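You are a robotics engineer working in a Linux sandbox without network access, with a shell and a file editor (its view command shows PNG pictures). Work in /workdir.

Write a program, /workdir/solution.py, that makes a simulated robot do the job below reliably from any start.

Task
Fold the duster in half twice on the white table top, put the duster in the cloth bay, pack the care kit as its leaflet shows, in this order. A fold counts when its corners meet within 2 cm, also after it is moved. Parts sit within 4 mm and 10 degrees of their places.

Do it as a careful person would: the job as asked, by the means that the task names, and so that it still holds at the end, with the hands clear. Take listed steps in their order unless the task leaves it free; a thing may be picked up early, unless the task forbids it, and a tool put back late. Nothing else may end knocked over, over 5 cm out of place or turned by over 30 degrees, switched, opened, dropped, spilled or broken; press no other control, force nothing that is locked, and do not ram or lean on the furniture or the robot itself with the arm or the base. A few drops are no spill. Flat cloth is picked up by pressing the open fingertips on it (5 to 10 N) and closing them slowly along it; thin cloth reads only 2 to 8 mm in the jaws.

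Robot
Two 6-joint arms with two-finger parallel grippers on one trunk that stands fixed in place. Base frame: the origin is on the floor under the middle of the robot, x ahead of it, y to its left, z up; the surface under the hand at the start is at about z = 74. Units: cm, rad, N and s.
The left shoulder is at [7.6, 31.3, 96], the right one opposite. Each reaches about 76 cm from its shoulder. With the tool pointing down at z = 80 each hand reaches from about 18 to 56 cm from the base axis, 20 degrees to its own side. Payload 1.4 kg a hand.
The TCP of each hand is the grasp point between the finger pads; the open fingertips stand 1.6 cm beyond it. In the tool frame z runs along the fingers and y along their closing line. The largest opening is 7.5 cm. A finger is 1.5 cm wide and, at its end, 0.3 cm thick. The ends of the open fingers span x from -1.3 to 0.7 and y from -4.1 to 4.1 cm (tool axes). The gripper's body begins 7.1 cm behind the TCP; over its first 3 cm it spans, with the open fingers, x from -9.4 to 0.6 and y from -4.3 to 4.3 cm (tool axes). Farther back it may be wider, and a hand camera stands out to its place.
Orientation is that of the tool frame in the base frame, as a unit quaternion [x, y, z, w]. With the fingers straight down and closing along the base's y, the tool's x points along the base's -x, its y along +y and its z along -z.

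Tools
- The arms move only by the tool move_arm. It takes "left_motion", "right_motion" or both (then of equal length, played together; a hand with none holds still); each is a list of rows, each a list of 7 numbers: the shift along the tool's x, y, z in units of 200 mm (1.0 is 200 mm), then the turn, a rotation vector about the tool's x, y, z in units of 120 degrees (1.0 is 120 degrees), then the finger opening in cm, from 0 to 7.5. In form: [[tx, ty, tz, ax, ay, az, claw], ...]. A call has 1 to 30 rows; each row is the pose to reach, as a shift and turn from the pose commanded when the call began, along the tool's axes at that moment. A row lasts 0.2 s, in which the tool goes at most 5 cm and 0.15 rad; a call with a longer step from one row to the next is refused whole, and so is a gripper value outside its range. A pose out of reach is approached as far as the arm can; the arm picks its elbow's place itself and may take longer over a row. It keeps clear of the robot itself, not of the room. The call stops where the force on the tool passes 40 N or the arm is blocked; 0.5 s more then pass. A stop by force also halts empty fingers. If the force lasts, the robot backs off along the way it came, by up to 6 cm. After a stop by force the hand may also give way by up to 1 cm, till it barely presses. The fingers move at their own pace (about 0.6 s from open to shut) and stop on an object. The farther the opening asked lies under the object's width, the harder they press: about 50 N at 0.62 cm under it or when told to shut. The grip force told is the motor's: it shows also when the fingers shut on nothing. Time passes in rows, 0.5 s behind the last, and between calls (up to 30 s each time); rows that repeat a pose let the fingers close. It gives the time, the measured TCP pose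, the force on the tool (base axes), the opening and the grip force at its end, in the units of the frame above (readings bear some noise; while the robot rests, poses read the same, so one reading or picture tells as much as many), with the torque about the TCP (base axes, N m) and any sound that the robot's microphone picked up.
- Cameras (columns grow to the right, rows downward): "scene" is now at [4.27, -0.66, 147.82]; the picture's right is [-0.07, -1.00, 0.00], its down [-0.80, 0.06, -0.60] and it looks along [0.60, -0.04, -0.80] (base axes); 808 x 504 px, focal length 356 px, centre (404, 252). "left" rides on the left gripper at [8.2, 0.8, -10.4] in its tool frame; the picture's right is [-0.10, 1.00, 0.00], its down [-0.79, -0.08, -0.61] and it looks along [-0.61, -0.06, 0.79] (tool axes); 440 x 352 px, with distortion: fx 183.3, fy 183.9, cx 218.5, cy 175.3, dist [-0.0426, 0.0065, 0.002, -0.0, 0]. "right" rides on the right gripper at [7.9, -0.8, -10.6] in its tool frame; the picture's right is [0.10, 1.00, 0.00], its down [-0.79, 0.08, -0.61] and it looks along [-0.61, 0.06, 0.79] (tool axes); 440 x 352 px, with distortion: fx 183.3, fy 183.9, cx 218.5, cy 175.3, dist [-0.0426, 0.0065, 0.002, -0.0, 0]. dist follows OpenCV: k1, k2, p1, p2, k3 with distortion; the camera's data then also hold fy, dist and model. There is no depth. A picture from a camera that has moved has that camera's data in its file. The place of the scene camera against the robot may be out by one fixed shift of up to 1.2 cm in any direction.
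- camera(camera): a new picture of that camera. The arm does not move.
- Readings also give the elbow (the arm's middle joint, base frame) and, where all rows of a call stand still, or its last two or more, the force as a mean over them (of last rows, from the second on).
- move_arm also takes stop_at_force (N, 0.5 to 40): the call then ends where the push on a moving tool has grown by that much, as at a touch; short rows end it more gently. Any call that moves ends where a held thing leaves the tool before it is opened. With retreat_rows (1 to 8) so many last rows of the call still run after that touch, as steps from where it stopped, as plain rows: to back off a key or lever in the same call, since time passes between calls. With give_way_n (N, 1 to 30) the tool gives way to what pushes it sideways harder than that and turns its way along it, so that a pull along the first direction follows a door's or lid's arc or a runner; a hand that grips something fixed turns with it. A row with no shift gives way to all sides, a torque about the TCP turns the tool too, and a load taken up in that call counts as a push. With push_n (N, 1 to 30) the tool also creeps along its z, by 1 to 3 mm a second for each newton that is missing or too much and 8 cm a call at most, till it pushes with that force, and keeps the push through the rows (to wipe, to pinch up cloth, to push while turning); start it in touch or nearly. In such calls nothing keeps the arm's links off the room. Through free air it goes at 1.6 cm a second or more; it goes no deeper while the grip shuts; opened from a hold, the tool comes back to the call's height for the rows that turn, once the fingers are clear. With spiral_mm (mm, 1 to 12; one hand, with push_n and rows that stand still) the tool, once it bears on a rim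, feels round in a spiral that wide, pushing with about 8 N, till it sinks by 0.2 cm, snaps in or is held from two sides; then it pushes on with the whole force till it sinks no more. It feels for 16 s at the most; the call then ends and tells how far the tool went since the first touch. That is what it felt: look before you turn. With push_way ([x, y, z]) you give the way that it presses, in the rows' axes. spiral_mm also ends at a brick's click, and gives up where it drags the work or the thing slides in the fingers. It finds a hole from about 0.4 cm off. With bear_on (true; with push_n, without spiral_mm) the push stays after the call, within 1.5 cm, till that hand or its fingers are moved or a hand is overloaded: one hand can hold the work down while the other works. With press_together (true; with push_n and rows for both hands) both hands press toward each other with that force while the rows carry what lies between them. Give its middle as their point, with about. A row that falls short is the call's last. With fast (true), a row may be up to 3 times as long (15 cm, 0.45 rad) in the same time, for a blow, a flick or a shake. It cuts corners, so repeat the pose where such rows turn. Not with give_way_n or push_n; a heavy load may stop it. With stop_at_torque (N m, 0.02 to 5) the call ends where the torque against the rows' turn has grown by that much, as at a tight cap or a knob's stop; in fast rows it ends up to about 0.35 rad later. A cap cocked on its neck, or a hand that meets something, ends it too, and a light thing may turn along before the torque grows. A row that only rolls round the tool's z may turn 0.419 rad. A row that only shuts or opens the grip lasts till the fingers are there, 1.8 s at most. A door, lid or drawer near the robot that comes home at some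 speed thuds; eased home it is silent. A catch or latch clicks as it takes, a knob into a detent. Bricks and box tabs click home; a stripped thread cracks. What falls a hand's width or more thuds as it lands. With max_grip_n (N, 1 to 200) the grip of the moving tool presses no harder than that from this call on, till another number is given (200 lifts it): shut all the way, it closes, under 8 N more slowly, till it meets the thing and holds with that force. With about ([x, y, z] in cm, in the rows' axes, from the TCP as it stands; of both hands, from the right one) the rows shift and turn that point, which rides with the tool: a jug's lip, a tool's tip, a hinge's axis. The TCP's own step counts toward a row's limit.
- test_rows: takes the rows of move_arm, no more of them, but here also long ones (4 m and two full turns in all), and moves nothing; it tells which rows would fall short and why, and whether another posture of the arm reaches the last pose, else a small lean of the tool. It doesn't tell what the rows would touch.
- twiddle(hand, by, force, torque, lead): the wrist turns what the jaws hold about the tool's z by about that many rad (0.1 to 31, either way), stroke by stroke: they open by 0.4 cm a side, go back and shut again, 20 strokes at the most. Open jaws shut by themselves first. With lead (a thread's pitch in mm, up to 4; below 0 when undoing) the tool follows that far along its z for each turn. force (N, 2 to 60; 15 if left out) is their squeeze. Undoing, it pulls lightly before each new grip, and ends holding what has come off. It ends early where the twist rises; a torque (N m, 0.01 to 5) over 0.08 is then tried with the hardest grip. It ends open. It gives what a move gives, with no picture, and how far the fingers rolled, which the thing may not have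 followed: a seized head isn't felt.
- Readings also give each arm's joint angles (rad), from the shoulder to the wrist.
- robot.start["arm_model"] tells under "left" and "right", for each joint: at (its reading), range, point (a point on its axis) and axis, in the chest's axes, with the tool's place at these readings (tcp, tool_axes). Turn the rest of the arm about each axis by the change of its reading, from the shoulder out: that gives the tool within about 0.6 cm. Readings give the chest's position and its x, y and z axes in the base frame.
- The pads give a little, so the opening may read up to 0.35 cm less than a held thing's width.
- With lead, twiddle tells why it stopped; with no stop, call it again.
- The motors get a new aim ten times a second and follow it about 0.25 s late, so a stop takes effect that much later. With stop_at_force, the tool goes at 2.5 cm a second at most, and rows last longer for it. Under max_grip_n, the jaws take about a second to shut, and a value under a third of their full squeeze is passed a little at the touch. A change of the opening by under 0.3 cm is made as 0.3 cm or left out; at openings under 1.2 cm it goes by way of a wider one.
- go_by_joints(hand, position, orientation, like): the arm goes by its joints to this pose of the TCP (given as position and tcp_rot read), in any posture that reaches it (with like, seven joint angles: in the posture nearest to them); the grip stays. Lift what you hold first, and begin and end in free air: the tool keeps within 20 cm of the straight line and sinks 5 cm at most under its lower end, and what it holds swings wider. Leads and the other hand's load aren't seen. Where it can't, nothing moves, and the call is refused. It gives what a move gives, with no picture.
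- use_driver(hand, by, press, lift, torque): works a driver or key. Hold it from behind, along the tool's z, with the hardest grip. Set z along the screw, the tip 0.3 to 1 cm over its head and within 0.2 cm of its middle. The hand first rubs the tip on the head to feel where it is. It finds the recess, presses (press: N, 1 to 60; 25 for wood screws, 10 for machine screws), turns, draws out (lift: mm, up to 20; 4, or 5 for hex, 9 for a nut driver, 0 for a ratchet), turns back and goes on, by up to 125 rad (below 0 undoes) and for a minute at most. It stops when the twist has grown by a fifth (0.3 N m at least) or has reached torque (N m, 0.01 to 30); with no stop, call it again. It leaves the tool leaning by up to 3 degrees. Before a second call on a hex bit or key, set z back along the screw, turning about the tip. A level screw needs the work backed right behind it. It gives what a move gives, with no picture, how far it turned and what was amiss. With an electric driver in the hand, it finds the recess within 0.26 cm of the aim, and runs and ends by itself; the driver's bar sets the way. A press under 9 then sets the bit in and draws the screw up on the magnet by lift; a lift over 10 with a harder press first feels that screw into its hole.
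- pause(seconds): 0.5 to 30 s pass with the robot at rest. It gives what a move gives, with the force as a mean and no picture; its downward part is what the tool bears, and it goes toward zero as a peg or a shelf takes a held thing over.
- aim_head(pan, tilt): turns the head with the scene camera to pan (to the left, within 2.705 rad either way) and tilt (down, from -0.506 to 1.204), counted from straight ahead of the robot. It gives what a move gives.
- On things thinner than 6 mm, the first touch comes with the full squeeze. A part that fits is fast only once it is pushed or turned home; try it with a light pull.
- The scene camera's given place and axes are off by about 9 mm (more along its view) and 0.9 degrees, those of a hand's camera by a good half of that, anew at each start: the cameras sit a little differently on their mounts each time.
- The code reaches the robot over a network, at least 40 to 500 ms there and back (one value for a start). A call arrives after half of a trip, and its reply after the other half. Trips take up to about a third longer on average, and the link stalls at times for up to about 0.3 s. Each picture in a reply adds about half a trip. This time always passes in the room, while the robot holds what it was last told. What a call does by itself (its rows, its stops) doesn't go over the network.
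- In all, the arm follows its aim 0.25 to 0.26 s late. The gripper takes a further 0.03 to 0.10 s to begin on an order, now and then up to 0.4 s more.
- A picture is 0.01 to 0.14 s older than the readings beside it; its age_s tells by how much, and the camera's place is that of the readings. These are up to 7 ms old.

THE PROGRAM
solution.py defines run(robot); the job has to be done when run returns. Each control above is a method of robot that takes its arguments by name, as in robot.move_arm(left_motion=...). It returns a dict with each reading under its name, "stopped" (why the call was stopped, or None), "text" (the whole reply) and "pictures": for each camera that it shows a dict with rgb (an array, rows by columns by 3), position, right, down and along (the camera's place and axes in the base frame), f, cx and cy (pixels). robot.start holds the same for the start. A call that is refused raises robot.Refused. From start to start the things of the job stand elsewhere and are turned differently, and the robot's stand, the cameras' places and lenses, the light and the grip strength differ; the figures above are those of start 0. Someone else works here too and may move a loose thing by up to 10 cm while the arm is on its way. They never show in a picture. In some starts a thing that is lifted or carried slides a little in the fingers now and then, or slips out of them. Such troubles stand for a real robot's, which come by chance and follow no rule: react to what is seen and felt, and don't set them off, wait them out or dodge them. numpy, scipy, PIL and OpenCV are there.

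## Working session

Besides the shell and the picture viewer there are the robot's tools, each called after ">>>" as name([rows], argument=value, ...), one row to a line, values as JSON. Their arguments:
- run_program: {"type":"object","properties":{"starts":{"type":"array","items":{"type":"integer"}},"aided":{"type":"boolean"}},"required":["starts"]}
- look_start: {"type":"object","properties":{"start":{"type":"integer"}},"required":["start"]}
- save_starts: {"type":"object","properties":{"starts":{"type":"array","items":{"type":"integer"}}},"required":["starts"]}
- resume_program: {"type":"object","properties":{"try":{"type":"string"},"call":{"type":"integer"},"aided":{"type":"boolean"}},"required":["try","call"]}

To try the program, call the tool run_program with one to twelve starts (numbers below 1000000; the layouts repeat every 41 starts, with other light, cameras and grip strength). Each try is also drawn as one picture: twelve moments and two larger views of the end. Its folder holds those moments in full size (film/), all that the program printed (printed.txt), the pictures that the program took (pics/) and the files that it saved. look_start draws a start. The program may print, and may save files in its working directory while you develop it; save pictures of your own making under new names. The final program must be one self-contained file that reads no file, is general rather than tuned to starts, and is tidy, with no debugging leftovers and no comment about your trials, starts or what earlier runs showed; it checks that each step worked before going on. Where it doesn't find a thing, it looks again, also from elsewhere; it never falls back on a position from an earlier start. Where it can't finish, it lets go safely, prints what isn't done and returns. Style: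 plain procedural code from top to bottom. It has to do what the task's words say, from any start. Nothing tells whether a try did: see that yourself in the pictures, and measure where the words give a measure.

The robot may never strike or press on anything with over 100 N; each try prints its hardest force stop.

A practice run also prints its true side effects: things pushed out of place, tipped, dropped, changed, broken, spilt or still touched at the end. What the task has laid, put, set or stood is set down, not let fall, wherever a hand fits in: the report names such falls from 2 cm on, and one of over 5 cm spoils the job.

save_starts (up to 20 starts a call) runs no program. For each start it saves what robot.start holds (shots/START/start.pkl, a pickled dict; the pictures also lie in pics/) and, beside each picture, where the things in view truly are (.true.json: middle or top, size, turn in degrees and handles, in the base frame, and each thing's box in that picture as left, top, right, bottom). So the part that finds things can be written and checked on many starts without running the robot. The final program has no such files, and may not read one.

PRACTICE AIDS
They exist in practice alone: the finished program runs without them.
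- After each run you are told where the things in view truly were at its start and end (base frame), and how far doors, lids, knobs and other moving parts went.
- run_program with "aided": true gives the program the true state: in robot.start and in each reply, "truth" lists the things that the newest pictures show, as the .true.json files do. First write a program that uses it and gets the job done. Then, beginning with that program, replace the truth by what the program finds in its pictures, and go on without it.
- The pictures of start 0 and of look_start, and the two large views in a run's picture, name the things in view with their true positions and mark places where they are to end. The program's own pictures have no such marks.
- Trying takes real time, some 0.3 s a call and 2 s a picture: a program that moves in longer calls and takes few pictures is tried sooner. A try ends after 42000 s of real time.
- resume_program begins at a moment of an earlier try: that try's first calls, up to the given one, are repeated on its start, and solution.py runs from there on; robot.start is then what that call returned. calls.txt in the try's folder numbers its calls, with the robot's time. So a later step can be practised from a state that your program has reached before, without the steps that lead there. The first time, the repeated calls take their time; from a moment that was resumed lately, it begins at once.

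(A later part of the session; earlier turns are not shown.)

```bash
cd /workdir/dev; ls; cat w1.py; cat m0.py; cat l0.py
```

```text
a_core.py
a_core_v7.py
b_cal.py
c_see.py
cl0.py
cl1.py
cl2.py
core0.py
core1.py
crop.py
d_parts.py
dbg0.py
dbg1.py
dbg2.py
dbg3.py
dbg4.py
dz.py
e1.py
e10.py
e11.py
e2.py
e3.py
e4.py
e5.py
e6.py
e7.py
e8.py
e9.py
e_cloth.py
e_cloth_old.py
e_cloth_v10.py
e_cloth_v11.py
e_cloth_v12.py
e_cloth_v2.py
e_cloth_v3.py
e_cloth_v4.py
e_cloth_v5.py
e_cloth_v6.py
e_cloth_v7.py
e_cloth_v8.py
e_cloth_v9.py
ed.py
f1.py
f2.py
g0.py
g1.py
g2.py
g3.py
g4.py
g5.py
h0.py
h1.py
h2.py
h3.py
h4.py
i0.py
j0.py
j1.py
j2.py
j3.py
j4.py
j5.py
j6.py
j7.py
j8.py
j9.py
k1.py
k10.py
k11.py
k12.py
k2.py
k3.py
k4.py
k5.py
k6.py
k7.py
k8.py
k9.py
l0.py
l1.py
last.sh
lg.sh
m0.py
m1.py
m16.py
m2.py
m3.py
mk.sh
mm.py
mock.py
multi.py
n1.py
n10.py
n11.py
n2.py
n3.py
n4.py
n5.py
n6.py
n7.py
n8.py
n9.py
p1.py
p10.py
p11.py
p12.py
p2.py
p3.py
p4.py
p5.py
p6.py
p7.py
p8.py
p9.py
q0.py
q1.py
q2.py
r.sh
s2.py
s3.py
sel.py
show.py
st.py
sum.sh
t10.py
t11.py
t12.py
t2.py
t3.py
t4.py
t5.py
t6.py
t7.py
t8.py
t9.py
t_ik.py
tops.py
u0.py
v1.py
v2.py
vis0.py
w1.py
z3.py
zoom.py
zz.py

def run(robot):
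    resume(robot, '124_start14', 'edge19'); resync('left', 'right')
    outline = see_cloth('loop'); S['last step'] = ''
    spread_more(outline, 0); withdraw()
    outline = see_cloth('loop'); note_duster(outline); is_strip(outline); mark('half')
    S['rolled'] = second_fold(outline); withdraw(); note_duster(see_cloth('loop')); mark('rolled')
    square_up(*S['rolled']); withdraw(); outline = see_cloth('loop'); is_square(outline); mark('square')

def cycles(limit, most=9, upto=3):
    t0, chance, done = S['last']['time'], 0.0, 0
    S.setdefault('trailing', S['zone']); S.setdefault('last step', ''); S.setdefault('folds', 0); S.setdefault('felt table', {hand: TABLE_Z for hand in SIDE})
    S.setdefault('variant', int(abs(S['table'][0]) * 100)); S['sample'] = True
    losses = 0
    while S['last']['time'] < t0 + limit and done < most:
        try:
            withdraw()
            outline = see_cloth('loop')
            pickle.dump((outline, tr(), gauge()), open('o%03d.pkl' % _N[0], 'wb'))
            note_duster(outline)
            folds = S['folds'] if losses < 4 else 0
            middle, angle, length, width = rectangle_of(outline)
            if folds == 3:
                print('INBAY', is_in_bay(outline), is_square(outline))
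                sample_view(corner_view('right', outline), 'bay', heading(S['open corner'] - math.pi / 4)); park('right')
                S['folds'], done = 0, done + 1
                S['trailing'] = sum(diagonal_of(outline))
            elif folds == 2 and is_square(outline):
                mark('packet%d' % _N[0])
                good = max(dists()) <= 2.15; print('PACKET', max(dists()))
                packet_views(outline)
                if good: stow(outline)
                else: S['folds'] = -2
            elif folds == 1 and is_strip(outline) and sorted(dists())[1] <= 1.8:
                print('HALF', strip_err(heading(angle + math.pi / 2))); mark('half%d' % _N[0])
                square_up(*second_fold(outline))
            elif folds == 1 and abs(angle) > 1.1 and length > 27 and width < 18:
                print('REJECTED', 1, dists()); S['folds'] = 0
                unfold(outline)
            else:
                if S['folds']:
                    print('REJECTED', S['folds'], dists()); chance = 0.0
                    S['trailing'] = sum(diagonal_of(outline)) if abs(S['folds']) == 2 else middle + left_of(heading(angle)) * width / 2 - heading(angle) * length / 2
                S['folds'] = 0
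                chance += 0.5
                spread_more(outline, chance + 4 * losses)
            losses = 0
        except LostHold:
            import traceback
            print('LOST', gap('left'), gap('right'), [f.name for f in traceback.extract_tb(__import__('sys').exc_info()[2])][1:]); lay_aside(); losses += 1

def run(robot):
    begin(robot)
    survey_things(calibrate())
    choose_zone(); park('left', 'right'); print('zone', S['zone'], S['table'])
    globals()['INSET'] = (5.0, 3.8, 6.2)[variant() % 3]; print('INSET', INSET)
    S['dice'] = np.random.default_rng(0)
    try:
        note_duster(see_cloth('start'))
        bring_pockets_in_reach(); park('left', 'right')
        clear_zone()
        cycles(750, 1)
    except Failed as e:
        print('FAILED', e)
```

```bash
cd /workdir/dev; cat e_cloth.py
```

```text
# ---------------------------------------------------------------- seeing the duster

CLOTH = 28.8
CLOTH_Z = TABLE_Z + 0.15
SPACING = 0.25


def cloth_mask(view, pale=False):
    """Which pixels show the orange duster. Seen at a flat angle it is pale; against the caddy's card it must not be."""
    view = leaving_out(view, [placed(PARTS[name]["edges"][0], pose) for name, pose in S["parts"].items()])
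    caddy = np.vstack([placed(CADDY["edges"][0] * [1, 1, up], S["caddy"]) for up in (0, 1)])
    off_caddy = leaving_out(view, [caddy])["free"] > 0
    red, yellow, _ = np.moveaxis(cv2.GaussianBlur(view["tones"], (0, 0), 0.6), -1, 0)
    core = (red > 0.26) & (red < 0.72) & (yellow > np.where(off_caddy, 0.3 if pale else 0.52, 0.6))
    core = cv2.dilate(cv2.morphologyEx(np.uint8(core), cv2.MORPH_OPEN, np.ones((2, 2))), np.ones((5, 5)))
    return core * (red + yellow > np.where(off_caddy, 0.45 if pale else 0.55, 0.9)) * view["free"]


def cloth_outline(view, middle, reach, z=CLOTH_Z):
    """The duster's outline on the level z within reach of middle, anticlockwise in even steps; or None."""
    steps = np.arange(-reach, reach, 0.125)
    places = np.stack(np.broadcast_arrays(middle[0] + steps, middle[1] + steps[:, None], z), -1)
    on_table = (np.abs(places[..., :2] - S["table"]) < TABLE_HALF + 2).all(-1)
    covered = sample(np.float32(cloth_mask(view)), project(view, places), 0) * on_table
    contours = cv2.findContours(np.uint8(cv2.GaussianBlur(covered, (0, 0), 1.0) > 0.45), cv2.RETR_EXTERNAL,
                                cv2.CHAIN_APPROX_NONE)[0]
    largest = max(contours, key=cv2.contourArea, default=None)
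    if largest is None or cv2.contourArea(largest) < 12 * 64:
        return None
    points = places[largest[:, 0, 1], largest[:, 0, 0], :2]
    points = points if cv2.contourArea(largest, oriented=True) > 0 else points[::-1]
    points = sum(np.roll(points, shift, 0) for shift in (-1, 0, 1)) / 3
    way = np.append(0, np.cumsum(np.linalg.norm(np.diff(points, axis=0), axis=1)))
    return np.stack([np.interp(np.arange(0, way[-1], SPACING), way, column) for column in points.T], 1)


def area_of(outline):
    return cv2.contourArea(np.float32(outline))


def see_cloth(tag=""):
    """The duster's outline from the head; if it does not show there, from the hands that are free."""
    view = look("scene")
    outline = cloth_outline(view, S["zone"] + [14, 0], 45)
    top(tag, view, outline)  # DEV
    for hand in SIDE:
        if outline is None and not any(map(has_cloth, SIDE)):
            views = overviews(at(S["zone"] + [8, 20 * SIDE[hand]], TABLE_Z), hand)
            outlines = [cloth_outline(view, S["zone"] + [14, 0], 45) for view in views]
            outline = max((one for one in outlines if one is not None), key=area_of, default=None)
    if outline is None:
        raise Failed("the duster is not to be found")
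    return outline


def line_of(points):
    """The line through these points: a point on it, its direction, and their mean distance from it."""
    _, sizes, axes = np.linalg.svd(points - points.mean(0), full_matrices=False)
    return points.mean(0), axes[0] * np.sign(axes[0] @ (points[-1] - points[0])), sizes[1] / math.sqrt(len(points))


def leg_of(outline, corner, way, first, last):
    """The outline between two distances from a corner, anticlockwise (way 1) or clockwise."""
    return outline[(corner["index"] + int(way) * np.arange(round(first / SPACING), round(last / SPACING))) % len(outline)]


def corner_at(outline, index, first, last):
    """The corner at this point of the outline, judged by its legs between two distances from there: its tip, the way
    into the cloth, and a flaw below 1 if it is square. Legs that begin farther off pass over a dog-ear."""
    corner = {"index": index, "tip": outline[index], "legs": last}
    (a, along_a, rough_a), (b, along_b, rough_b) = (line_of(leg_of(outline, corner, way, first, last)) for way in (1, -1))
    angle = wrap(angle_of(along_b) - angle_of(along_a))
    corner["inward"] = heading(angle_of(along_a) + angle % (2 * math.pi) / 2)
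    if not 0.6 < angle < 2.5:
        return dict(corner, flaw=9.0)
    crossing = a + along_a * np.linalg.solve(np.column_stack([along_a, -along_b]), b - a)[0]
    blunt = max(0.0, norm(crossing - corner["tip"]) - first + 0.55)
    flaw = norm([(angle - math.pi / 2) / 0.5, max(rough_a, rough_b) / 0.25, blunt / 0.9, 0.6 * (first > 1)])
    return dict(corner, tip=corner["tip"] + (crossing - corner["tip"]) * (flaw < 1) * (1.0 if first > 1 else 0.5), flaw=flaw)


def corners_of(outline):
    """The corners at all points where the outline sticks out."""
    ahead, behind = np.roll(outline, -8, 0) - outline, outline - np.roll(outline, 8, 0)
    bend = np.arctan2(behind[:, 0] * ahead[:, 1] - behind[:, 1] * ahead[:, 0], (ahead * behind).sum(1))
    sharpest = np.max([np.roll(bend, shift) for shift in range(-7, 8)], 0)
    return [min(corner_at(outline, i, 0.75, 4.75), corner_at(outline, i, 2.75, 7.0), key=lambda corner: corner["flaw"])
            for i in np.nonzero((bend == sharpest) & (bend > 0.6))[0]]


def corner_in(view, corner, reach, z=CLOTH_Z):
    """Fits a right angle to the duster in a close picture, within reach of this corner. Gives it, or None."""
    legs = corner.get("legs", 4.75)
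    steps = np.arange(-reach - legs - 1.5, reach + legs + 1.5, 0.1)
    pixels = project(view, np.stack(np.broadcast_arrays(corner["tip"][0] + steps, corner["tip"][1] + steps[:, None], z), -1))
    free = sample(view["free"], pixels, 0)
    inside = cv2.GaussianBlur((2 * sample(np.float32(cloth_mask(view, True)), pixels, 0) - 1) * free, (0, 0), 2.0)
    shifts, best = grid((-reach, -reach), (reach, reach), 0.1), (0.55, None)
    lengths, depths = np.repeat(np.linspace(0.18, 0.95, 13) * legs, 6), np.tile(np.linspace(-0.75, 0.75, 6), 13)
    for turn in np.linspace(-8, 8, 13) / legs ** 2:
        a, b = (heading(angle_of(corner["inward"]) + turn + side * math.pi / 4) for side in (1, -1))
        probes = np.vstack([np.outer(lengths, a) + np.outer(depths, b), np.outer(lengths, b) + np.outer(depths, a)])
        scores = (sample(inside, (shifts[:, None] + probes - steps[0]) / 0.1) * np.tile(np.sign(depths), 2)).mean(1)
        scores -= 0.02 * np.linalg.norm(shifts, axis=1) + 0.05 * abs(turn)
        if scores.max() > best[0]:
            shift = shifts[scores.argmax()]
            blunt = sample(inside, (shift + np.array([[0.45, 0.45], [0.8, 0.4], [0.4, 0.8]]) @ [a, b] - steps[0]) / 0.1).mean() < 0
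            best = (scores.max(), dict(corner, tip=corner["tip"] + shift, inward=unit(a + b), blunt=blunt))
    found = best[1] or corner  # DEV
    keep(view, view["name"] + "_corner", [at(found["tip"] + 3 * k * heading(angle_of(found["inward"]) + s * math.pi / 4), z) for k in (0, 1) for s in (1, -1)])  # DEV
    print("corner", view["name"], "%.2f" % best[0], corner["tip"], found["tip"] - corner["tip"], "%.2f" % wrap(angle_of(found["inward"]) - angle_of(corner["inward"])), near_corner(found["tip"]), "BLUNT" * int(found.get("blunt", 0)))  # DEV
    return best[1]


def rectangle_of(outline):
    """The rectangle round an outline: its middle, its long side's heading (ahead or to the right), length and width."""
    middle, sizes, angle = cv2.minAreaRect(np.float32(outline))
    angle = wrap(math.radians(angle + 90 * (sizes[1] > sizes[0])) + math.pi / 4, math.pi) - math.pi / 4
    return np.array(middle), angle, max(sizes), min(sizes)


def openness(outline):
    return area_of(outline) / CLOTH ** 2


# ---------------------------------------------------------------- holding the duster

# A scoop has one fingertip on the table this far outside an edge, and the other on the cloth this far inside it:
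# deep to take the edge doubled, or shallow to take it flat.
OUTSIDE, DEEP, SHALLOW = 1.2, 4.0, 2.4
# The hands scoop an edge this far in from its corners, and pinch a corner this far from its tip.
INSET, OFF_TIP = 1.5, 2.7
# Held by a hem, the duster hangs this long. One layer reads less than TWO_LAYERS between the fingers.
HANGS, TWO_LAYERS = 25.8, 0.26
# Laying an end down, the fingers trail by this angle and stop this far short of its place.
TRAIL, HELD = 0.65, 2.6
# The hands keep an edge taut by drawing this much apart.
TAUT = 0.6
SHAKE = 6.0


class LostHold(Exception):
    """The duster is not in the fingers as it should be."""


def has_cloth(hand):
    return S["grip"][hand] < 0.5 and gap(hand) > max(0.07, S["grip"][hand] + 0.03)


def tip_of(hand):
    return placed(TIP, S["pose"][hand])


def between_hands():
    return (tip_of("left") - tip_of("right"))[:2]


def holding(hand, spot, height, R, towards=None):
    """The pose with the fingertips at this height over spot, leaning outwards as far as the reach needs."""
    tip = at(spot, S["felt table"][hand] + height)
    axis = at(left_of(heading(bearing(hand, spot)) if towards is None else towards), 0)
    for lean in np.arange(0, 1.2, 0.025):
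        leant = rot(-lean * axis) @ R
        if margin(hand, tip - leant @ TIP, leant, slice(1, 4)) > 0.1:
            break
    return tip - leant @ TIP, leant


def pitch_for(span):
    """How far two hands that face each other lean apart, with their fingertips this far from each other."""
    return max(0.22, 1.12 - 0.045 * span)


def facing(end, ahead, span, stations):
    """The ways of both hands, facing each other across a line that runs ahead to end, through stations: how far
    short of that end, how high, and how much the fingers trail."""
    along = left_of(ahead)
    return {hand: [holding(hand, end + side * span / 2 * along - short * ahead, height,
                           rot(at(along * sum(trail), 0)) @ tool(angle_of(-side * along), pitch_for(span)), ahead)
                   for short, height, *trail in stations] for hand, side in SIDE.items()}


def abreast(stations, span):
    """The same over the zone, through stations (how far from its near end, how high)."""
    return facing(S["zone"], heading(0), span, [(-x, height) for x, height in stations])


def in_caddy_frame(spots):
    return (spots - S["caddy"][0][:2]) @ S["caddy"][1][:2, :2]


def level_at(spot):
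    """How high over the table the duster rests at this spot."""
    x, y = in_caddy_frame(spot)
    if abs(x) > CADDY_HALF[0] or abs(y) > CADDY_HALF[1]:
        return 0.0
    return FLOOR_Z if x > BAY_X - BAY_HALF else FOAM_Z


def cloth_obstacles():
    """What a hand has to keep off when it reaches for the duster, which may lie on the caddy or in its bay."""
    things = obstacles(("duster", "caddy", "bay"))
    pieces = [(-11, 0, 6.35, 11, FOAM_Z - 0.6)] + [(BAY_X + 10.8 * x, 10.8 * y, 0.5 + 10.5 * abs(y), 0.5 + 10.5 * abs(x), RIM_Z)
                                                   for x, y in ((1, 0), (-1, 0), (0, 1), (0, -1))]
    for k, (x, y, half_x, half_y, height) in enumerate(pieces):
        things[k] = (chain(S["caddy"], (np.array([x, y, 0]), np.eye(3))), np.array([half_x, half_y, height]), False)
    return things


def pinching(hand, spot, yaws, pitch):
    """The first pose with both fingertips on spot, closing across one of yaws and clear of everything; or None."""
    things = cloth_obstacles()
    for yaw in yaws:
        for lean in sorted(pitch + np.arange(-0.7, 0.6, 0.1), key=lambda lean: abs(lean - pitch - 0.01)):
            R = tool(yaw, lean)
            pose = (at(spot, TABLE_Z + level_at(spot) + 0.7 * abs(math.sin(lean))) - R @ TIP, R)
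            if -0.55 < lean < 0.75 and min(margin(hand, *raised(pose, up)) for up in (0, 5)) > 0.08 and \
                    clearance(placed(hand_points(5.5), raised(pose, 0.3)), things) > 0.6 and has_room(hand, pose):
                return pose
    return None


def hold_at(hand, spot, yaws, pitch, corner=None):
    """A plan for a pinch, or None if the hand cannot get there. The hand's camera will aim it by the corner."""
    pose = pinching(hand, spot, yaws, pitch)
    return pose and {"pose": pose, "spot": spot, "yaws": np.array(yaws), "pitch": pitch, "corner": corner}


def corner_hold(hand, corner, way, pitch, inset, inside):
    """The plan for pinching the edge that leaves a corner anticlockwise (way 1) or clockwise: inset along that edge,
    and with the fingers' middle this far inside it."""
    along, inward = (heading(angle_of(corner["inward"]) + turn * way) for turn in (-math.pi / 4, math.pi / 4))
    spot = corner["tip"] + along * inset + inward * inside
    return hold_at(hand, spot, angle_of(along) + np.array([0, 0.25, -0.25]), pitch, corner)


def inside_for(top_only):
    """How far inside an edge the fingers close: both on the cloth they take its top layer, else they scoop it up."""
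    return 3.1 if top_only else (DEEP - OUTSIDE) / 2


def fit_together(holds):
    """Whether both hands can take their holds, and the poses a little higher, without meeting each other."""
    if not all(holds.values()):
        return False
    poses = {hand: holds[hand]["pose"] for hand in SIDE}
    clouds = [placed(hand_points(5.5), pose) for pose in poses.values()]
    nearer = 0.5 * unit(poses["right"][0] - poses["left"][0]) - [0, 1.2, 0]
    ways = {hand: [(poses[hand][0] + nearer * side * inward + UP * up, poses[hand][1])
                   for inward, up in ((-6, 14), (1, 14), (1, 9), (1, 5), (1, 0.5))] for hand, side in SIDE.items()}
    return cKDTree(clouds[0]).query(clouds[1])[0].min() > 2.5 and accepted(ways)


def approach(goals):
    """Takes the empty hands over everything to these poses; one after the other if they meet on the way."""
    ways = {hand: way_over(hand, goal) for hand, goal in goals.items()}
    if not travel({hand: way[:1] * (max(map(len, ways.values())) - len(way)) + way for hand, way in ways.items()}):
        withdraw([hand for hand in SIDE if not has_cloth(hand)])
        if not all(go_over(hand, goal) for hand, goal in sorted(goals.items(), key=lambda pair: -pair[1][0][0])):
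            raise LostHold


def press(frames, force, **options):
    """Runs the rows with the fingertips pressed on what lies under them."""
    down = np.mean([R.T @ -UP for _, R, _ in frames[0].values()], 0)
    return play(frames, push_n=force, push_way=[float(v) for v in unit(down)], **options)


def give_of(hand, pose):
    """How far a pressed arm gives: outwards, and along its fingers."""
    return 0.018 * (pose[0] - BASE[hand])[:2] + 1.3 * pose[1][:2, 2]


def bear_evenly(poses, opening, force):
    """Presses the open fingertips down at these poses and rolls the hands till both tips bear alike."""
    shifts = {hand: -give_of(hand, pose) for hand, pose in poses.items()}
    turns = {hand: at(0.025 * left_of(heading(bearing(hand, p))), 0) for hand, (p, R) in poses.items()}
    gains, levers = {hand: 0.02 for hand in poses}, {hand: 0.0 for hand in poses}
    for rows in (7, 3, 3, 3, 3, 3):
        press([{hand: (S["aim"][hand][0] + at(shifts[hand] * share, -0.04 * (k + 1)),
                       rot(turns[hand] * share) @ S["aim"][hand][1], opening) for hand in poses}
               for k, share in enumerate(np.linspace(0, 1, rows) if rows > 3 else np.ones(rows))], force)
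< truncated lines 285-559 >
...rd"] + unit(middle - first["tip"]) * (not is_clean))
        found.append((12 + 25 * (openness(outline) < 0.56) + 0.5 * norm(first["tip"] - middle) - 0.2 * from_tail - 2 * flaw,
                      by_point, (first["tip"] + inward * (OFF_TIP if is_clean else 4.2), inward)))
        for second in corners:
            between, along = first["tip"] - second["tip"], (second["index"] - first["index"]) % len(outline) * SPACING
            length, flaws = norm(between), (flaw, min(second["flaw"], 1.5))
            if unit(between)[1] > 0.5 and length > 17:
                found.append((min(length, 28) - 4 * sum(flaws) - 0.3 * (first["tip"] + second["tip"] - 2 * middle)[0],
                              by_ends, (first, second)))
                if max(flaws) < 1.1 and 24.5 < length < CLOTH + 1.2 and 21 < along < length + 1.5 and openness(outline) > 0.45:
                    merit = 65 if length > CLOTH - 1.2 else 40
                    found.append((merit - sum(flaws), by_edge, ({"left": first, "right": second},)))
    for k in range(0, len(outline), 16):
        inward = left_of(unit(outline[k] - outline[k - 8]))
        found.append((0.0, by_point, (outline[k - 4] + 4.2 * inward, inward)))
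    return found


def spread_more(outline, chance):
    """Makes the most promising step towards a duster that hangs by one hem; chance varies the choice."""
    def rank(way):
        return chance * S["dice"].normal() - way[0] + 15 * (way[1] is not by_point and way[1].__name__ == S["last step"])

    for _, step, arguments in sorted(ways_to_spread(outline), key=rank):
        if step(outline, *arguments):
            S["last step"] = step.__name__
            return
    raise Failed("the duster lies out of reach")


# ---------------------------------------------------------------- folding

# How far short of the far end, and how high, the hands pass as they lay half of the duster down and turn back over it.
FOLDING = [(1, HANGS - 0.9), (5, 23), (10.5, 20), (15, 17.3), (18.3, 14.5), (16, 11), (13, 9.2), (9.5, 6.3, 0.3 * TRAIL)]
# The same for the hand that rolls one end of the strip over to the other, holding it this far from the crease.
ROLLING, CREASE_INSET = [(23.4, 4.5, 0), (17.4, 5.7, 0), (11.4, 5.5, 0.1), (6.4, 4.2, 0.25)], 1.9


def end_corners(end, outward, width):
    """By hand, the corners of an end of this width as they should be."""
    along = left_of(outward) * np.sign(outward[0])
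    return {hand: {"tip": end + side * width / 2 * along, "inward": unit(-outward - side * along), "legs": 7.0}
            for hand, side in SIDE.items()}


def slip_off(way, *hands):
    """Lets go of what was laid down going this way: the upper fingers open, then the lower ones slide out."""
    start, frames = {hand: S["aim"][hand] for hand in hands}, []
    steps = [(opening, 0, 0) for opening in (0.7, 1.4, 2.0, 2.0)] + [(2.0, ahead, 0) for ahead in np.arange(0.7, 5.0, 0.7)]
    for opening, ahead, up in steps + [(2.0, 5.3, 1.0), (2.0, 5.3, 3.5)]:
        frames.append({})
        for hand, (p, R) in start.items():
            tip = placed(TIP, (p, R)) + R[:, 1] * np.sign(R[:2, 1] @ -way) * opening / 2 + at(way * ahead, up)
            frames[-1][hand] = (*holding(hand, tip[:2], tip[2] - S["felt table"][hand], R), opening)
    play(frames)


def lay_on(end, ahead, span, height):
    """Lays the end that the hands hold on the far end."""
    carry_cloth(facing(end, ahead, span, [(HELD + 3.5, height + 2.3, TRAIL), (HELD + 0.8, height + 0.5, TRAIL)]
                       + [(HELD, height, TRAIL)] * 2), 1.2)
    for hand in SIDE: watch(hand, "down"); print(S["pose"][hand][1][:, 2], "tip-end", ((tip_of(hand)[:2] - end) @ np.array([ahead, left_of(ahead)]).T), span / 2)  # DEV
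    slip_off(ahead, *SIDE)


def pat(corners, yaws):
    """A pinch leaves a corner curled. The shut fingertips brush these corners outwards and hold them flat."""
    def poses(inside, height):
        return {hand: holding(hand, corner["tip"] + inside * corner["inward"], levels[hand] + height, tool(yaws[hand]))
                for hand, corner in corners.items()}

    def run_through(stations, step):
        play(rows_through([{hand: (*pose, 0.0) for hand, pose in poses(*station).items()} for station in stations], step))

    levels = {hand: level_at(corner["tip"]) for hand, corner in corners.items()}
    S["grip"].update({hand: 0.0 for hand in corners})
    travel({hand: [pose] for hand, pose in poses(5.5, 4.0).items()})
    run_through([(5.5, 1.2)] + [(5.5, -0.4)] * 3, 1.0)
    levels = {hand: tip_of(hand)[2] - S["felt table"][hand] for hand in corners}
    print("   pat levels", levels, [S["last"][hand + "_ft_force"] for hand in corners])  # DEV
    run_through([(5.5, 0.7), (5.5, 0.6), (0.8, 0.45)], 0.7)
    patted("swept", corners)  # DEV
    run_through([(0.8, -0.6)] * 15, 1.0)
    patted("held", corners)  # DEV
    run_through([(0.8, 1.0), (1.5, 4.0)], 1.5)
    patted("free", corners)  # DEV


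def first_fold(span):
    """With a hem in the hands: hangs the duster, lays its lower half down towards the robot and the hem on its far
    end. Tells whether that end came to lie flat; if not, the hands still hold the duster."""
    end = np.array([max(43.0, S["zone"][0] + 14.5), max(0.5, S["zone"][1])])
    carry_cloth(abreast(hanging_stations(end[0] + 8 - S["zone"][0]), span))
    carry_cloth(facing(end, heading(0), span, [(-8, HANGS + 2)] + [(-8, HANGS + 0.8)] * 4 + FOLDING), 1.5)
    far = {hand: corner_in(look(hand), corner, 4.0) for hand, corner in end_corners(end, heading(0), CLOTH).items()}
    between = all(far.values()) and far["left"]["tip"] - far["right"]["tip"]
    print("FAR", between, norm(between), tr())  # DEV
    if abs(norm(between) - CLOTH - 0.15) > 1.2:
        return False
    end, ahead = (far["left"]["tip"] + far["right"]["tip"]) / 2, -left_of(unit(between))
    lay_on(end, ahead, span, 1.1)
    S["folds"] = 1
    for hand in SIDE: keep(look(hand), "laid" + hand)  # DEV
    print("LAID", strip_err(ahead))  # DEV
    pat(far, {hand: -0.5 * side for hand, side in SIDE.items()})
    samples1(end, ahead)  # DEV
    return True


def unfold(outline):
    """Takes the top layer of a first fold that has gone wrong and lays the duster out again."""
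    middle, angle, length, width = rectangle_of(outline)
    ahead = heading(angle + math.pi / 2)
    holds = edge_holds(end_corners(middle + ahead * width / 2, ahead, length), True, -1)
    print("UNFOLD")  # DEV
    if fit_together(holds):
        take_up(holds)
        lay_out(CLOTH - 4.8, HANGS - 1)
        let_go(*SIDE)


def rolling(end, along, stations):
    """The left hand's way that rolls the strip up along its crease to end, through stations: how far short of that
    end, how high, and how much the fingers trail."""
    across = -left_of(along)
    return [holding("left", end - short * along + (CREASE_INSET + 0.2) * across, height,
                    rot(at(-across * trail, 0)) @ tool(angle_of(across), 0.15), across) for short, height, trail in stations]


def second_fold(outline):
    """Folds the strip into a square. The left hand takes its right end at the crease, where both layers hang together,
    and rolls it over in a low arc, so that the loose corners fall on the right side."""
    middle, angle, length, width = rectangle_of(outline)
    along = heading(angle) * np.sign(math.sin(angle))
    corner = {"tip": middle - along * length / 2 + left_of(along) * width / 2, "inward": unit(along - left_of(along))}
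    hold = corner_hold("left", corner, 1, 0.15, CREASE_INSET, (SHALLOW - OUTSIDE) / 2)
    if hold is None:
        raise LostHold
    corner = take_up({"left": hold}, SHALLOW + OUTSIDE, layers=2)["left"]["corner"]
    samples2("got", middle + left_of(along) * width / 2, along)  # DEV
    end = corner["tip"] + along * CLOTH
    carry_cloth({"left": rolling(end, along, ROLLING)}, 1.2)
    samples2("arc")  # DEV
    far = corner_in(look("left"), {"tip": end, "inward": unit(-along - left_of(along))}, 3.5, CLOTH_Z + 0.3)
    end = far["tip"] if far else end
    carry_cloth({"left": rolling(end, along, [(2.4, 2.6, 0.3), (0.3, 1.1, 0.45), (0.3, 1.1, 0.45)])}, 1.2)
    samples2("down"); print("   tip-end", (tip_of("left")[:2] - end) @ np.array([along, -left_of(along)]).T)  # DEV
    p, R = S["aim"]["left"]
    play([{"left": (p + at(along * 0.2, 0.25) * opening, R, opening)} for opening in (0.7, 1.4, 2.2, 3.0, 4.0, 5.0, 5.0)])
    travel({"left": [raised(S["aim"]["left"], 4.0)]}, 2.0)
    S["folds"], S["open corner"] = 2, angle_of(along) - math.pi / 4
    samples2("released")  # DEV
    return end, along


def square_up(end, along):
    """Hangs the folded duster by its first crease, which runs along to end, so that the loose layers fall straight,
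    and lays it down again with them trailing."""
    corners = {"left": {"tip": end, "inward": unit(-along - left_of(along))},
               "right": {"tip": end - along * CLOTH / 2, "inward": unit(along - left_of(along))}}
    depth = S.get("depth", 4.4)
    holds = {hand: corner_hold(hand, corner, SIDE[hand], pitch_for(10.5), 1.7, (depth - OUTSIDE) / 2)
             for hand, corner in corners.items()}
    if not all(holds.values()):
        raise LostHold
    take_up(holds, depth + OUTSIDE, 7, 4)
    samples3("got")  # DEV
    span, here = norm(between_hands()), (tip_of("left") + tip_of("right"))[:2] / 2
    end = np.array([max(42.0, S["zone"][0] + 15), S["zone"][1] + 2])
    carry_cloth(facing(here, -left_of(along), span, [(-4, 10), (-8, 17)]), 2.0)
    carry_cloth(facing(end, heading(0), span, [(0, 17)]), 2.0)
    samples3("hung")  # DEV
    shake(SIDE, 3.0)
    samples3("shaken")  # DEV
    carry_cloth(facing(end, heading(0), span, [(-8, 14)] + [(-8, 13)] * 2 + [(3, 10), (6.5, 7.5), (11.5, 2.2), (12.5, 0.9), (12.5, 0.9)]), 1.2)
    samples3("laid")  # DEV
    start = dict(S["aim"])
    play([{hand: (p + [-0.4 * opening, 0, 0.05 * opening], R, opening) for hand, (p, R) in start.items()}
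          for opening in np.arange(1.2, 6, 0.6)])
    travel({hand: [raised(S["aim"][hand], 5.0)] for hand in SIDE}, 2.0)
    S["open corner"] = math.pi / 4
    samples3("free")  # DEV


# ---------------------------------------------------------------- putting the duster in the bay

def diagonal_of(outline):
    """The middle of the folded duster, and the way from there to its open corner."""
    middle, angle, length, width = rectangle_of(outline)
    S["open corner"] += wrap(angle + math.pi / 4 - S["open corner"], math.pi / 2)
    out = heading(S["open corner"])
    return middle, out * (width + length) / math.sqrt(8)


def stow(outline):
    """Scoops up the corner where both creases meet, which holds all layers alike, and tows the duster into the bay."""
    middle, diagonal = diagonal_of(outline)
    inward, depth = unit(diagonal), 5.0
    hold = hold_at("right", middle - diagonal + inward * (depth - OUTSIDE) / 2,
                   angle_of(inward) - math.pi / 2 + np.array([0, 0.2, -0.2, 0.4]), 0.1,
                   {"tip": middle - diagonal, "inward": inward})
    if hold is None:
        raise LostHold
    pose = take_up({"right": hold}, depth + OUTSIDE, 8, 4)["right"]["pose"]
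    watch("right", "got"); print("GOT", layers(heading(S["open corner"] - math.pi / 4)))  # DEV
    here, bay = tip_of("right")[:2], placed(np.array([BAY_X, 0, 0]), S["caddy"])[:2]
    way = heading(angle_of(S["caddy"][1][:, 0]) - 0.87)
    swing = wrap(angle_of(way) - angle_of(-diagonal))
    approach = np.maximum(bay - 25 * way, [28, -math.inf])
    stations = [(here - 2 * unit(diagonal), 3, 0), (0.6 * here + 0.4 * approach, 3, 0.6), (approach, 3.5, 1)]
    stations += [(bay + way * gone, height, 1) for gone, height in ((-19, 6), (-14, 7), (-9, 6.5), (-1.5, 5.2))]
    carry_cloth({"right": [holding("right", spot, height, rot([0, 0, swing * share]) @ pose[1])
                           for spot, height, share in stations]}, 1.5)
    watch("right", "wall"); print("WALL", layers(heading(angle_of(-way) - math.pi / 4)))  # DEV
    carry_cloth({"right": [holding("right", bay + way * gone, height, rot([0, 0, swing]) @ pose[1])
                           for gone, height in ((2, 3.2), (5.5, 1.6))]}, 1.2)
    R = S["aim"]["right"][1]
    play([{"right": (*holding("right", bay + way * (5.5 + opening / 2), 1.6, R), opening)} for opening in (0.6, 1.2, 1.8, 2.4, 3.0, 3.0)])
    travel({"right": [(S["aim"]["right"][0] - R[:, 2] * 5, R), raised(S["aim"]["right"], 8.0)]}, 2.0)
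    S["folds"], S["open corner"] = 3, angle_of(-way)


def corner_view(hand, outline):
    """A close picture of the folded duster's open corner, from outside and above."""
    middle, diagonal = diagonal_of(outline)
    spot = middle + diagonal - 2.5 * unit(diagonal)
    S["grip"][hand] = OPEN
    yaw = bearing(hand, spot) + np.clip(wrap(angle_of(-diagonal) - bearing(hand, spot)), -1.85, 1.85)
    go_over(hand, holding(hand, spot, 3.0 + 4 * level_at(spot), tool(yaw, 0.0)))
    return look(hand)


def is_strip(outline):
    _, _, length, width = rectangle_of(outline)
    print("is_strip", width, length, area_of(outline) / (width * length))  # DEV
    return 13.9 < width < 15.7 and 28 < length < 31.5 and area_of(outline) > 0.9 * width * length


def is_square(outline):
    _, _, length, width = rectangle_of(outline)
    print("is_square", width, length, area_of(outline) / (width * length))  # DEV
    return 13.5 < width and length < 16.3 and area_of(outline) > 0.84 * width * length


def is_in_bay(outline):
    return np.abs(in_caddy_frame(outline) - [BAY_X, 0]).max() < BAY_HALF + 0.6


# ---------------------------------------------------------------- the cloth's place

def choose_zone():
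    """The middle of the near end of the patch of table on which the duster is spread."""
    x, y = S["table"]
    S["zone"] = np.array([max(25.0, x - 33), max(y + 1.5, -1.5)])
    S["felt table"] = {hand: TABLE_Z for hand in SIDE}


def in_zone(spots, extra=0.0):
    x, y = (spots - S["zone"]).T
    return (x < 40 + extra) & (y < 26 + extra)


def note_duster(outline):
    (x, y), sizes, angle = cv2.minAreaRect(np.float32(outline))
    S["duster"] = ((np.array([x, y, TABLE_Z]), rot([0, 0, math.radians(angle)])), np.append(sizes, 4.4) / 2, False)


def clear_zone():
    """Stands the parts that are in the duster's way farther to the left."""
    for _ in range(16):
        check_parts()
        extra = {name: 5.0 if name == "bottle" else PARTS[name]["size"][0] / 2 - 1 for name in S["parts"]}
        names = [name for name, pose in S["parts"].items() if in_zone(pose[0][:2], extra[name])]
        names.sort(key=lambda name: (name != "bottle", norm(S["parts"][name][0][:2] - BASE["left"][:2])))
        if not any(shift_part("left", name, S["zone"] + [8, 40], lambda spots: ~in_zone(spots, extra[name] + 1.5))
                   for name in names):
            print("zone left with", names)  # DEV
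            break
        park("left")
```

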